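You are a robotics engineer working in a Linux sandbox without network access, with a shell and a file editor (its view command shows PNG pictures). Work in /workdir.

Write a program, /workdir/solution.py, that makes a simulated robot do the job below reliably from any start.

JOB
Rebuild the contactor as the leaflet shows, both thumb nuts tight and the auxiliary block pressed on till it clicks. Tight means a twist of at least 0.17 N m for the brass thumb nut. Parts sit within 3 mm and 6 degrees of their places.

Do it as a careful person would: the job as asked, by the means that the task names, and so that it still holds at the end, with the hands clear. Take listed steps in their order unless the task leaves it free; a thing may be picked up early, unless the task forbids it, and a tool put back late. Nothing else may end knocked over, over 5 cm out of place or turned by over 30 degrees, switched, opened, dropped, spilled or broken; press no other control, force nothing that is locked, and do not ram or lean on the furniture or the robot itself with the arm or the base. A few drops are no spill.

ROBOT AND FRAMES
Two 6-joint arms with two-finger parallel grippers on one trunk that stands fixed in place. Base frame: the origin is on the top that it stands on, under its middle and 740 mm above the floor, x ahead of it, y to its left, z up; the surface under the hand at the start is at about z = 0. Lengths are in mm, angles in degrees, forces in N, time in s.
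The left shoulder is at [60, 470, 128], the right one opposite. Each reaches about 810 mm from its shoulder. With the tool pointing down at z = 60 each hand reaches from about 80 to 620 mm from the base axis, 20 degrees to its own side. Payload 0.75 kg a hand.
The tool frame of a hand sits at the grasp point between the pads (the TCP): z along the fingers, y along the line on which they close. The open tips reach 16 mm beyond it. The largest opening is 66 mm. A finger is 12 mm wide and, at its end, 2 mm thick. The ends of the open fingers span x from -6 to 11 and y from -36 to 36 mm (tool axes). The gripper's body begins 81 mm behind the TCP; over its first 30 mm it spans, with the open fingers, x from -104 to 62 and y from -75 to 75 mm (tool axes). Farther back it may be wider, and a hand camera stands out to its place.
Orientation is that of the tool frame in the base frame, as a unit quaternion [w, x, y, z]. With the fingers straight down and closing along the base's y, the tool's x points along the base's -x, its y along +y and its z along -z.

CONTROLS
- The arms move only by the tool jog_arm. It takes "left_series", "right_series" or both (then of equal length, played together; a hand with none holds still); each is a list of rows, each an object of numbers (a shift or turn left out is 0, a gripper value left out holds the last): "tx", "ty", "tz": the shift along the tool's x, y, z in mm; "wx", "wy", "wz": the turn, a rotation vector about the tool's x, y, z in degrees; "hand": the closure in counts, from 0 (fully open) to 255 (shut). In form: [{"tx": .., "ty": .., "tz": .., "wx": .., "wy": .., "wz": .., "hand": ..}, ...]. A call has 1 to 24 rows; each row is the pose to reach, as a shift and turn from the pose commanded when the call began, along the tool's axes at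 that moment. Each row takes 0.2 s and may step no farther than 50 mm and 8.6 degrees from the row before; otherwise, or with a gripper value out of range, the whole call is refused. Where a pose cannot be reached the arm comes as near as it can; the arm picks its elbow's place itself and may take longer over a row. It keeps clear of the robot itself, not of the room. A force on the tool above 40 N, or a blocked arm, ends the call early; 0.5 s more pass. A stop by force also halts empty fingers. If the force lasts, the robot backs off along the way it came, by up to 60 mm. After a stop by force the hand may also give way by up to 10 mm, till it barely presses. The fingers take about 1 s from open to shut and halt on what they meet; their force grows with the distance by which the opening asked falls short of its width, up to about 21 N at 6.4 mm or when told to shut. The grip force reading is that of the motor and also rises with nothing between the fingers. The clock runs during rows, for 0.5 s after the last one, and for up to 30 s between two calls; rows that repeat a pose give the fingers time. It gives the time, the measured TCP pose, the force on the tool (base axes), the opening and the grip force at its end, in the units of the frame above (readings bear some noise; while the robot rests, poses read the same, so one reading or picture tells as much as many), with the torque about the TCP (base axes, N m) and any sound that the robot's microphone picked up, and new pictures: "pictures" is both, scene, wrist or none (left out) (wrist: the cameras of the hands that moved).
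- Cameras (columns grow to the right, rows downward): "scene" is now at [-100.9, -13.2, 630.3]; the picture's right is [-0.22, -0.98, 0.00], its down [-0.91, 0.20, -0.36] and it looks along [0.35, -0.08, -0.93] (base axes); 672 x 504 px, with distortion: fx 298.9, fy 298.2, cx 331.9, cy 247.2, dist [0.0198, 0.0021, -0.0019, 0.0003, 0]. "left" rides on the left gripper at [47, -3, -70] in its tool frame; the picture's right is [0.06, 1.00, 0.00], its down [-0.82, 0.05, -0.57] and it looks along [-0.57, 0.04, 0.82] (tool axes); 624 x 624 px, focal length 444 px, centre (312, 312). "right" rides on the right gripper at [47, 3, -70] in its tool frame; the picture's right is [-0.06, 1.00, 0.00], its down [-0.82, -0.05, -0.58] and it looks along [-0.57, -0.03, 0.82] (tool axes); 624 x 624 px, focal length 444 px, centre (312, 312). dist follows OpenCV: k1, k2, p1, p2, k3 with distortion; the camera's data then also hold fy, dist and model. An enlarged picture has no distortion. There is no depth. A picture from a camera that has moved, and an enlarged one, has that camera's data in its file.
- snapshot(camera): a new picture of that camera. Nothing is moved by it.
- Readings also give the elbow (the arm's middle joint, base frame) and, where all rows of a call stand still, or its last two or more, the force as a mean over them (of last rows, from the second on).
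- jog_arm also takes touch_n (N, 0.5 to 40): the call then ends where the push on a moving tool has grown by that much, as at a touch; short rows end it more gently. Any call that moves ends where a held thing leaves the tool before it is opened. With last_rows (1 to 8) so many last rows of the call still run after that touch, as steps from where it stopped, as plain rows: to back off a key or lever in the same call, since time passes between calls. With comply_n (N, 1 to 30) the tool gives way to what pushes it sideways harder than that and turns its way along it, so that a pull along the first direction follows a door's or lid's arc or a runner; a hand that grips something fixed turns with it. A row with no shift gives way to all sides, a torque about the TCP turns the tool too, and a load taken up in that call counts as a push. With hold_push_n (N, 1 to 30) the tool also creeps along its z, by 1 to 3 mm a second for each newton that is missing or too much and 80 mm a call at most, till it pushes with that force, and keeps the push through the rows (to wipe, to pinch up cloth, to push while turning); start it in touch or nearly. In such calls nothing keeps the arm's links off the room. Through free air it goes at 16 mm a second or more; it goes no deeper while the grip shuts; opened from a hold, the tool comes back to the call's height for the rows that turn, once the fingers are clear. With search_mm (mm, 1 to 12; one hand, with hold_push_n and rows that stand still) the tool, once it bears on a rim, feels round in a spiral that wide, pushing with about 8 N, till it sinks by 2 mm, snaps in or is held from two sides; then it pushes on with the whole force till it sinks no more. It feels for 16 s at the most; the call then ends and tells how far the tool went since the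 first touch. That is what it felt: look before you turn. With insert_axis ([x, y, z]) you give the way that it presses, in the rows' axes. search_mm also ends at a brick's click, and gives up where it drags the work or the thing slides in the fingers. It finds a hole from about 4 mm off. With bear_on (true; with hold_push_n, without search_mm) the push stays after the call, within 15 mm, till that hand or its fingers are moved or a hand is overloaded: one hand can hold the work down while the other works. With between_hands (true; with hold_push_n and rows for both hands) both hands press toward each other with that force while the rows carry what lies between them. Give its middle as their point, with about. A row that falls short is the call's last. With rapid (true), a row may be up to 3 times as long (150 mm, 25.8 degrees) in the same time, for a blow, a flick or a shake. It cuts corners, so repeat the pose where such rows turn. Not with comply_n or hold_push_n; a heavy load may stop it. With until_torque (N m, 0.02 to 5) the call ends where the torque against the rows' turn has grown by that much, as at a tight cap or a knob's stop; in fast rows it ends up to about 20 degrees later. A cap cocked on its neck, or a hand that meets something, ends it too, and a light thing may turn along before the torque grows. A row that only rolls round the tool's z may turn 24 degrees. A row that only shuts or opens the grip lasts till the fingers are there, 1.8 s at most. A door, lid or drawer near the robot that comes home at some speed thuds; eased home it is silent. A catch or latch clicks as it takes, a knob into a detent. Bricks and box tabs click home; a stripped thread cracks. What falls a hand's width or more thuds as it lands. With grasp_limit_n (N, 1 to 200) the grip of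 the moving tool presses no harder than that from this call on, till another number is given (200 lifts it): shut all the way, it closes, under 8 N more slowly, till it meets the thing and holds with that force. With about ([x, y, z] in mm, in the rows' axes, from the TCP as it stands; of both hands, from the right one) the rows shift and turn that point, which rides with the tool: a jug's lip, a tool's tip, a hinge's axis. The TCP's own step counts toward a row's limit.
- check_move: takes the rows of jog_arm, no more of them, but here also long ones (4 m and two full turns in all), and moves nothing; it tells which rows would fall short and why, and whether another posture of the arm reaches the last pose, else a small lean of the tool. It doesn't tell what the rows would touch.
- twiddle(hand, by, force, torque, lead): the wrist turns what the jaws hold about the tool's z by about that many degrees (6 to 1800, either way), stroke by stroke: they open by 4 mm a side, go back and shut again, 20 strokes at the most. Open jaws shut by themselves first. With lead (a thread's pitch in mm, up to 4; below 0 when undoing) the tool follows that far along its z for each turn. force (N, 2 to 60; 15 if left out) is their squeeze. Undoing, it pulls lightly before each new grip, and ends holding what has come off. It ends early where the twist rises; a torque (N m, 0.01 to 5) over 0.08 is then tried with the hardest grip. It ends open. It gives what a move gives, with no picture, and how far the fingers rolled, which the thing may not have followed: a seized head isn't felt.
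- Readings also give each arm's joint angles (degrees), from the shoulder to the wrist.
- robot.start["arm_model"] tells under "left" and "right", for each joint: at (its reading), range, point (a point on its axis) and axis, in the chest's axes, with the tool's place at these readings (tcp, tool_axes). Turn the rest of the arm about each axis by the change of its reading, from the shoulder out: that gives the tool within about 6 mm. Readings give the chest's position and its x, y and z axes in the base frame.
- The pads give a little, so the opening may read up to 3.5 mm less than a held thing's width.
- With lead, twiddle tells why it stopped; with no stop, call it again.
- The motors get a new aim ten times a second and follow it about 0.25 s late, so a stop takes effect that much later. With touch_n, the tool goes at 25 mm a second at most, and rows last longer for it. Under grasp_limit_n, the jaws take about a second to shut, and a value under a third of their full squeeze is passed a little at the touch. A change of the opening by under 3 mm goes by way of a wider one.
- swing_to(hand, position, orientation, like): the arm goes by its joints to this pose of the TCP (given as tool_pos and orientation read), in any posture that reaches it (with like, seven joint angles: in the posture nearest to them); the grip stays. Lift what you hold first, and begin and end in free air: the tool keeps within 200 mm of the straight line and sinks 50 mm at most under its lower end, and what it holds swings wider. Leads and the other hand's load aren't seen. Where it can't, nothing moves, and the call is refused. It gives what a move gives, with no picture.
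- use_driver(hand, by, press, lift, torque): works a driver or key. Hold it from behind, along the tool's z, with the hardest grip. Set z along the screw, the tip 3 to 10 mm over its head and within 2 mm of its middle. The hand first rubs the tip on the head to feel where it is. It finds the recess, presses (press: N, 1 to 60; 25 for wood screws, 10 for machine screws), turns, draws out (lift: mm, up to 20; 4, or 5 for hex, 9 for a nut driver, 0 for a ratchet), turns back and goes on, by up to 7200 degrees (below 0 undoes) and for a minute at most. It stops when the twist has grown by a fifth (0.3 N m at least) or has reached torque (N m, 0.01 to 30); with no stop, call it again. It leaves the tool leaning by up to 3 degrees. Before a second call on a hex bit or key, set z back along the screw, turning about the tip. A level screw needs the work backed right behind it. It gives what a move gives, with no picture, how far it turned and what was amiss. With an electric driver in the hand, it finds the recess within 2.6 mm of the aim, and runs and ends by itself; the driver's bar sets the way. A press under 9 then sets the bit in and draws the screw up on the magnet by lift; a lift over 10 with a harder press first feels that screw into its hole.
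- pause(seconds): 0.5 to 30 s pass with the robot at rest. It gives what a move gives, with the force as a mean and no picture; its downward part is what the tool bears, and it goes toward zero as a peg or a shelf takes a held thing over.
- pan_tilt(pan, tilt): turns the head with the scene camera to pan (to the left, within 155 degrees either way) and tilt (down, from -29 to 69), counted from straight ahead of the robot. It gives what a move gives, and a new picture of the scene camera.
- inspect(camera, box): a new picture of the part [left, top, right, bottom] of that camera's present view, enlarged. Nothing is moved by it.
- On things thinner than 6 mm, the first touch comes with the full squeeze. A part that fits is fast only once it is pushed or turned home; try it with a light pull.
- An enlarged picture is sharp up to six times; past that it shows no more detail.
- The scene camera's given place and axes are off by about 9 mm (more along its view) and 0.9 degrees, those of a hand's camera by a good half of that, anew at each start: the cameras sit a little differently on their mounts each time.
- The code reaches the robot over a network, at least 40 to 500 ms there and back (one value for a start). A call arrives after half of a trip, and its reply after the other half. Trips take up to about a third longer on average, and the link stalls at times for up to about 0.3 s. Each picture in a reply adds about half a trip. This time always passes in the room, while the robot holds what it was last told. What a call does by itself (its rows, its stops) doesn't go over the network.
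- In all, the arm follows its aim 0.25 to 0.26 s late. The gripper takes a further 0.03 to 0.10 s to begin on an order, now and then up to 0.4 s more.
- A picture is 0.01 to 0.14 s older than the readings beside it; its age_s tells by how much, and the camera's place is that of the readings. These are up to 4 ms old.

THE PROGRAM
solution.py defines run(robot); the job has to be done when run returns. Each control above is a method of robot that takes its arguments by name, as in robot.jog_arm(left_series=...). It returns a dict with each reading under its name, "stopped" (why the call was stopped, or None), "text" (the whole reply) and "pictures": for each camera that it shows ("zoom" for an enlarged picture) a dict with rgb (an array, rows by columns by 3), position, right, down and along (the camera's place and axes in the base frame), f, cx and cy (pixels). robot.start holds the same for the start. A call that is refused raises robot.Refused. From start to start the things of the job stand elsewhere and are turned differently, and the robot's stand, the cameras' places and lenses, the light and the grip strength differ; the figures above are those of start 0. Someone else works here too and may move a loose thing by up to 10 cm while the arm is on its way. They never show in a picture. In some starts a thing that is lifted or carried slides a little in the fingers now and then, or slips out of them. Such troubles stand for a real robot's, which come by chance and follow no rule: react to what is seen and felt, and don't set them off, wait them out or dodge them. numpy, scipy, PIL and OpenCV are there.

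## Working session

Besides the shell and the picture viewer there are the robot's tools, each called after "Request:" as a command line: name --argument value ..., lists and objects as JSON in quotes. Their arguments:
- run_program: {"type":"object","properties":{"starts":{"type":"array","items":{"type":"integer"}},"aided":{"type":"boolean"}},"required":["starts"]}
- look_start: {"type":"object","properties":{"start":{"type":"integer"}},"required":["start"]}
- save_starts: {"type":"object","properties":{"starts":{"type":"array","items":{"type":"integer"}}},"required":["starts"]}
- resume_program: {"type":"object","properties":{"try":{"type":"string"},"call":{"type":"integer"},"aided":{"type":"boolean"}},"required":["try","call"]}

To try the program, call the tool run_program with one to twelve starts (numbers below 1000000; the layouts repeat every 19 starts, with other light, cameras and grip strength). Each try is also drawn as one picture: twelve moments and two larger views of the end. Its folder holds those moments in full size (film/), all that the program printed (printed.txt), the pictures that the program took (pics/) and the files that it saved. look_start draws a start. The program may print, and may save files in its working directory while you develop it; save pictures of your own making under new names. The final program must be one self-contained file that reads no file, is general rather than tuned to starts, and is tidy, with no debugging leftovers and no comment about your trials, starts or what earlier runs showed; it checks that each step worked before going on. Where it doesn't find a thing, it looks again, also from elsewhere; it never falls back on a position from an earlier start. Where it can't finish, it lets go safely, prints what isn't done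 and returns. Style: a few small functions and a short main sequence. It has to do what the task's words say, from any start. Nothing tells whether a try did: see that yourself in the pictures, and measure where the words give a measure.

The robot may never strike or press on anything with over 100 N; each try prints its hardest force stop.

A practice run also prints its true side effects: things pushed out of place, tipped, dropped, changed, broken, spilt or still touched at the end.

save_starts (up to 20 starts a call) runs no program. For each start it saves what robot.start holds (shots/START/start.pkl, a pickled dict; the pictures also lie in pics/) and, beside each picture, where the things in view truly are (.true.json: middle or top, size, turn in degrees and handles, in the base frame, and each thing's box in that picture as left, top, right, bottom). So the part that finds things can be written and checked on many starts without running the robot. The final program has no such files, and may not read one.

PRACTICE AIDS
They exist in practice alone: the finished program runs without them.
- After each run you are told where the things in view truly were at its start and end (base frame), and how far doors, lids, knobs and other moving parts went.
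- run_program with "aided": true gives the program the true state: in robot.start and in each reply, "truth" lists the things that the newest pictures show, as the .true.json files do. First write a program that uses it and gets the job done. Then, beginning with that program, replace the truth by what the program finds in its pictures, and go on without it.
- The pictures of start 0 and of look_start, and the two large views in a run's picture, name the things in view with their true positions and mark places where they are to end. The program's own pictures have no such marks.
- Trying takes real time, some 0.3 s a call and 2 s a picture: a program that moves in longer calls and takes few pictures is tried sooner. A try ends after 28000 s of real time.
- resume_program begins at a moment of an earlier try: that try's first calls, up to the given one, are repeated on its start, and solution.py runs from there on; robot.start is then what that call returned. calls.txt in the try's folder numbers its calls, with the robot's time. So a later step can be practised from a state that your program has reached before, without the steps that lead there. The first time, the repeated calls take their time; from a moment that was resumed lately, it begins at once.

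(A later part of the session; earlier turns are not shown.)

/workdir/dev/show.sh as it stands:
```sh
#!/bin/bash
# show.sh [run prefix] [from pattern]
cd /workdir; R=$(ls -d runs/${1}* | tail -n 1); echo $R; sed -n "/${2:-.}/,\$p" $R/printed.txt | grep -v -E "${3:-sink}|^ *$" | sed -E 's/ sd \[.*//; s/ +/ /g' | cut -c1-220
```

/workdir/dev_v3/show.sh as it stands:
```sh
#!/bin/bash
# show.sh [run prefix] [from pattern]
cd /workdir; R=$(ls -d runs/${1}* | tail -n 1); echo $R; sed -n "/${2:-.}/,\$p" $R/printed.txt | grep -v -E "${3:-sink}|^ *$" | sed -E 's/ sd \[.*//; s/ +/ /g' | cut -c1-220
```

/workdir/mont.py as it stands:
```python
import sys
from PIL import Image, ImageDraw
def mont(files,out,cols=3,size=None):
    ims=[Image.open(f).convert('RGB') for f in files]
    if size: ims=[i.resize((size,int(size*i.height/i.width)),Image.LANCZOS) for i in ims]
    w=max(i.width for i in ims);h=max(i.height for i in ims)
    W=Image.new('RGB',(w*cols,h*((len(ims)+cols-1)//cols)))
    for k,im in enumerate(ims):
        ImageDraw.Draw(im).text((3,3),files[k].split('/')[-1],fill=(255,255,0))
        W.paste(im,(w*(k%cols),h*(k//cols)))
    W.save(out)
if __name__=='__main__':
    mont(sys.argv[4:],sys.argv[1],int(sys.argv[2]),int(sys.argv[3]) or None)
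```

View /tmp/a.png

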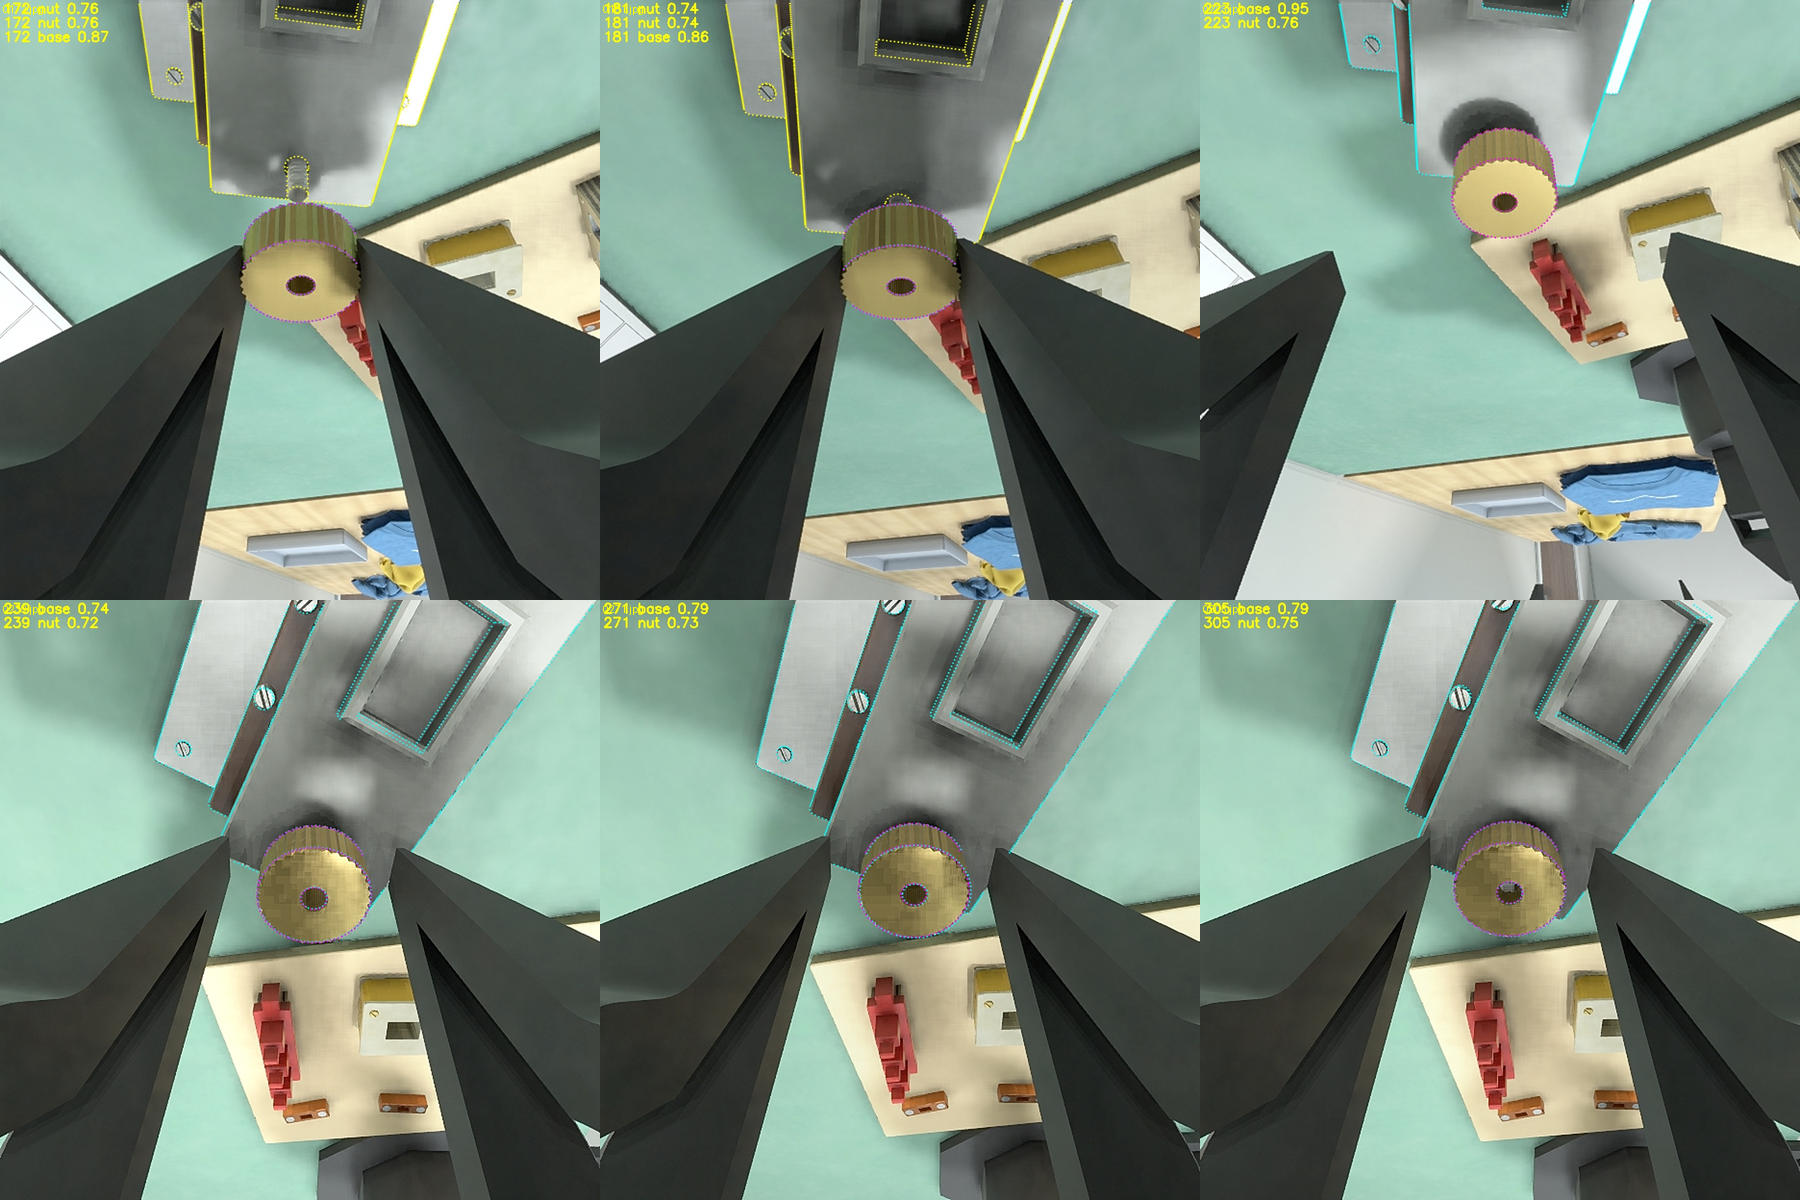

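```bash
cd /workdir; dev/show.sh 027_start3 "== tipping to .0, 90" "chi" | sed -n '2,34p' | cut -c1-130;  dev/show.sh 027_start3 "== tipping to .0, -90" "chi" | cut -c1-130; python3 mont.py /tmp/a.png 3 520 runs/027_start3/fits/{0241,0253,0291}.jpg; ls runs/027_start3/fits | grep jpg | tail -8
```

```text
 237 == tipping to (0, 90)
 239 fit bridge 0.48 [ 2.28 1.55 -3.41 0.04 0. 1.77]
 242 fit bridge 0.46 [-0.39 0.11 1.52 -0.01 -0.04 0.04]
 244 sink [ 8.5 0.64 -11.01 -0.27 0.25 0.44] 0 [ 0.1 -0.8 1.6] False
 245 sink [ 6.32 0.28 -8.29 -0.18 0.21 0.08] 0 [0.3 0.8 1.1] False
 246 sink [ 3.98 -0.4 -6.02 -0.26 0.17 -0.08] 0 [-0.1 -0.5 2.2] False
 247 sink [ 2.42 0.53 -4.14 0.05 -0.16 -0.25] 0 [ 0.3 -1. 2.7] False
 248 sink [ 2.5 0.46 -4.08 0.12 -0.04 -0.12] 1.5 [0.8 0.1 7.1] False
 249 grip [-2.55 -0.47 4.05 -0.21 -0.07 0.09] [ 1.3 -2.4 0.4]
 253 fit bridge 0.5 [ 0.88 0.12 -4.62 -0.27 -0.04 -0.78]
 253 fit bridge 0.49 [ 0.89 -0. -4.73 -1.01 -0.07 -0.87]
 253 load 33.1 [-4.34 -0.38 8.4 -0.86 -0.03 0.6 ]
 255 sink [-23.51 0.14 -19.36 -0.24 -0.5 0.05] 0 [0.5 0.1 0.3] False
 256 sink [-16.9 -0.51 -13.8 -0.24 -0.54 0.1 ] 0 [-0.8 -0.5 1.9] False
 257 sink [-16.02 -0.35 -13.35 0.2 -1.11 -0.14] 5.27 [-2.5 2.1 17.2] False
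 267 TRUE {'name': 'copper contact bridge', 'centre': [111.0, 222.0, 16.0], 'size': [11.0, 34.0, 9.0], 'yaw': 157.0, 'tilt': 90, '
 275 fit fingers 0.98 [ -6.38 -20.38 -18.84 -0. -0. 0. ]
 275 == tipping to (0, 180)
 277 fit fingers 0.8 [-1.41 3.31 -1.47 0.01 -0.04 1.61]
 279 fit fingers 0.91 [ 0.27 -0.23 -0.57 -0.02 -0.07 0.04]
 281 sink [ 10.31 -0.74 -14.34 0.18 -0.19 0.21] 0 [ 0.6 -0.2 1.7] False
 282 sink [ 6.73 0.2 -10.37 -0.13 0.06 -0.16] 0 [-0.1 -0.9 2.3] False
 283 sink [ 4.09 -0.17 -7.8 -0.05 0.24 -0.17] 0 [ 0. -0.4 1.5] False
 284 sink [ 1.91 -0.9 -6.35 0.22 -0.21 -0.09] 0 [0.4 0.2 1.9] False
 285 sink [ 2. 0.59 -4.93 0.34 -0.09 -0.2 ] 0.68 [1.4 0. 3.7] False
 286 sink [ 2.2 0.54 -4.78 0.22 0.01 -0.24] 2.16 [ 1.7 3.1 11.9] False
 287 grip [-2.58 -0.61 4.76 -0.09 -0.11 0.27] [ 0.8 -0.8 -3. ]
 291 fit fingers 0.98 [-0.04 -0.32 -0.51 -0.71 -0.17 0.2 ]
 291 fit fingers 0.9 [ 0.4 -1.62 -0.8 -1.36 -2.33 0.14]
 291 load 32.7 [-2.94 0.16 5.18 -0.58 0.06 -0.29]
 293 sink [-22.31 0.72 -19.56 -0.11 -0.76 0.21] 0 [ 0.3 -0.6 2. ] False
 294 sink [-15.49 0.47 -15.32 -0.15 -0.31 0.56] 0 [-0.1 0.3 1. ] False
 295 sink [-14.82 -0.13 -14.25 0.13 -0.63 0.28] 5.0 [-4.5 3.3 17.6] False
runs/027_start3
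 313 == tipping to (0, -90)
 315 fit fingers 0.73 [-2.05 2.29 -3.3 -0. 0.01 -0.82]
 317 fit fingers 0.71 [ 0.39 0.5 1.25 0.06 -0.04 0.28]
 319 sink [ 8.59 -0.17 -14.48 -0.05 -0.32 0.23] 0 [ 0. -0.5 1.9] False
 320 sink [ 6.59 -0.39 -10.29 0.17 0.11 -0. ] 0 [ 0.2 -0.3 2. ] False
 321 sink [ 4.71 0.31 -6.97 0.07 0.19 -0.19] 0 [-1. 0.4 0.8] False
 322 sink [ 3.35 0.66 -5.38 -0.22 0.14 -0.4 ] 0 [-0.1 0.9 0.4] False
 323 sink [ 3.2 0.47 -5.12 -0.15 0.15 -0.26] 1.51 [0. 2. 6.6] False
 324 grip [-3.29 -0.52 5.06 0.11 -0.15 0.37] [ 0.1 -0.8 -1.1]
 324 TROUBLE the fingers did not get down beside the bridge
0253.jpg
0275.jpg
0277.jpg
0279.jpg
0291.jpg
0313.jpg
0315.jpg
0317.jpgTraceback (most recent call last):
  File "/workdir/mont.py", line 13, in <module>
    mont(sys.argv[4:],sys.argv[1],int(sys.argv[2]),int(sys.argv[3]) or None)
    ~~~~^^^^^^^^^^^^^^^^^^^^^^^^^^^^^^^^^^^^^^^^^^^^^^^^^^^^^^^^^^^^^^^^^^^^
  File "/workdir/mont.py", line 4, in mont
    ims=[Image.open(f).convert('RGB') for f in files]
         ~~~~~~~~~~^^^
    fp = builtins.open(filename, "rb")
FileNotFoundError: [Errno 2] No such file or directory: 'runs/027_start3/fits/0241.jpg'
```

View /tmp/a.png

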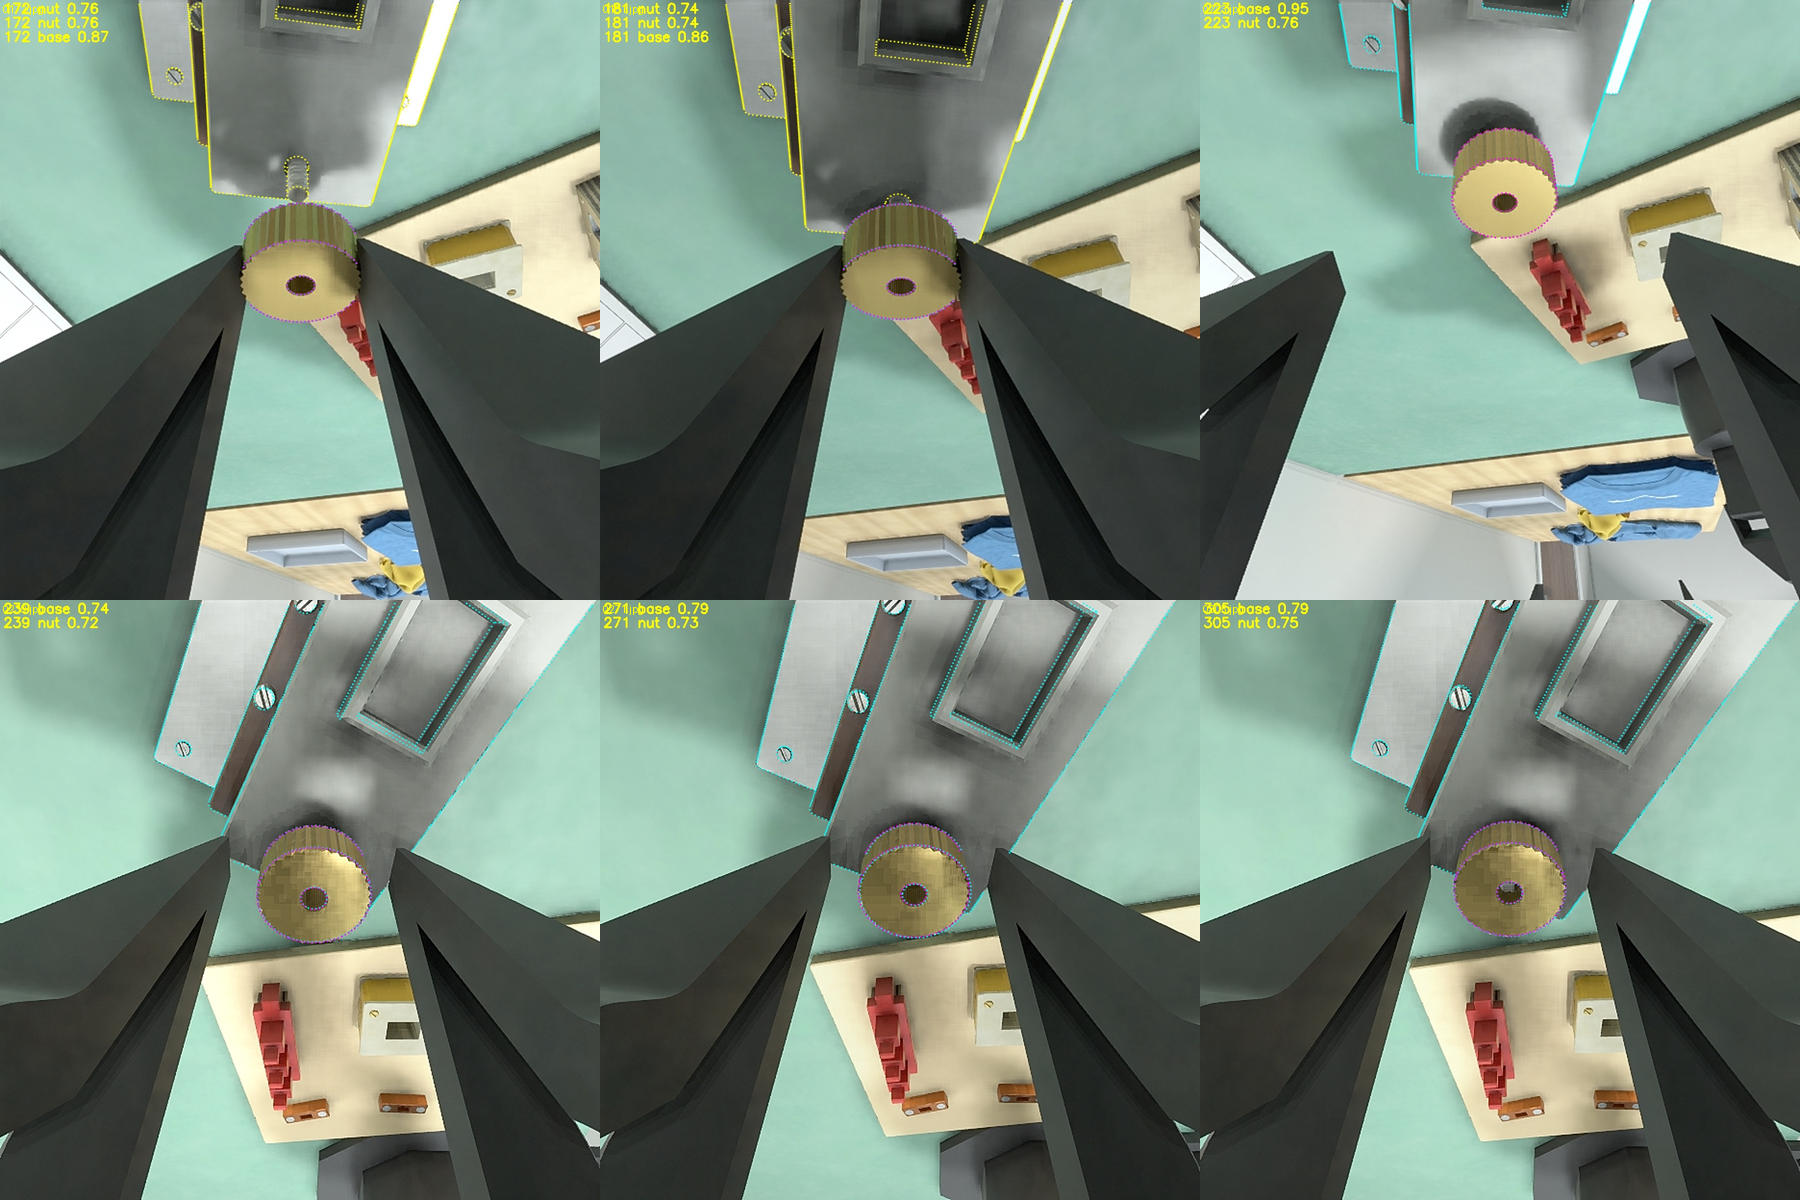

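```bash
cd /workdir; python3 - <<'E'
import cv2,numpy as np
ims=[cv2.imread('runs/027_start3/fits/%s.jpg'%n)[230:560,280:660] for n in ('0239','0242','0253','0279')]
cv2.imwrite('/tmp/a.png',np.hstack(ims))
E
grep -h "fit bridge" runs/026_start*/printed.txt | awk '{print $4}' | sort -n | awk '{a[NR]=$1} END{for(i=1;i<=10;i++) printf "%s ",a[int(NR*i/10-NR/10)+1]; print NR}'
```

```text
0.0 0.42 0.62 0.68 0.72 0.73 0.79 0.83 0.86 0.9 167
```

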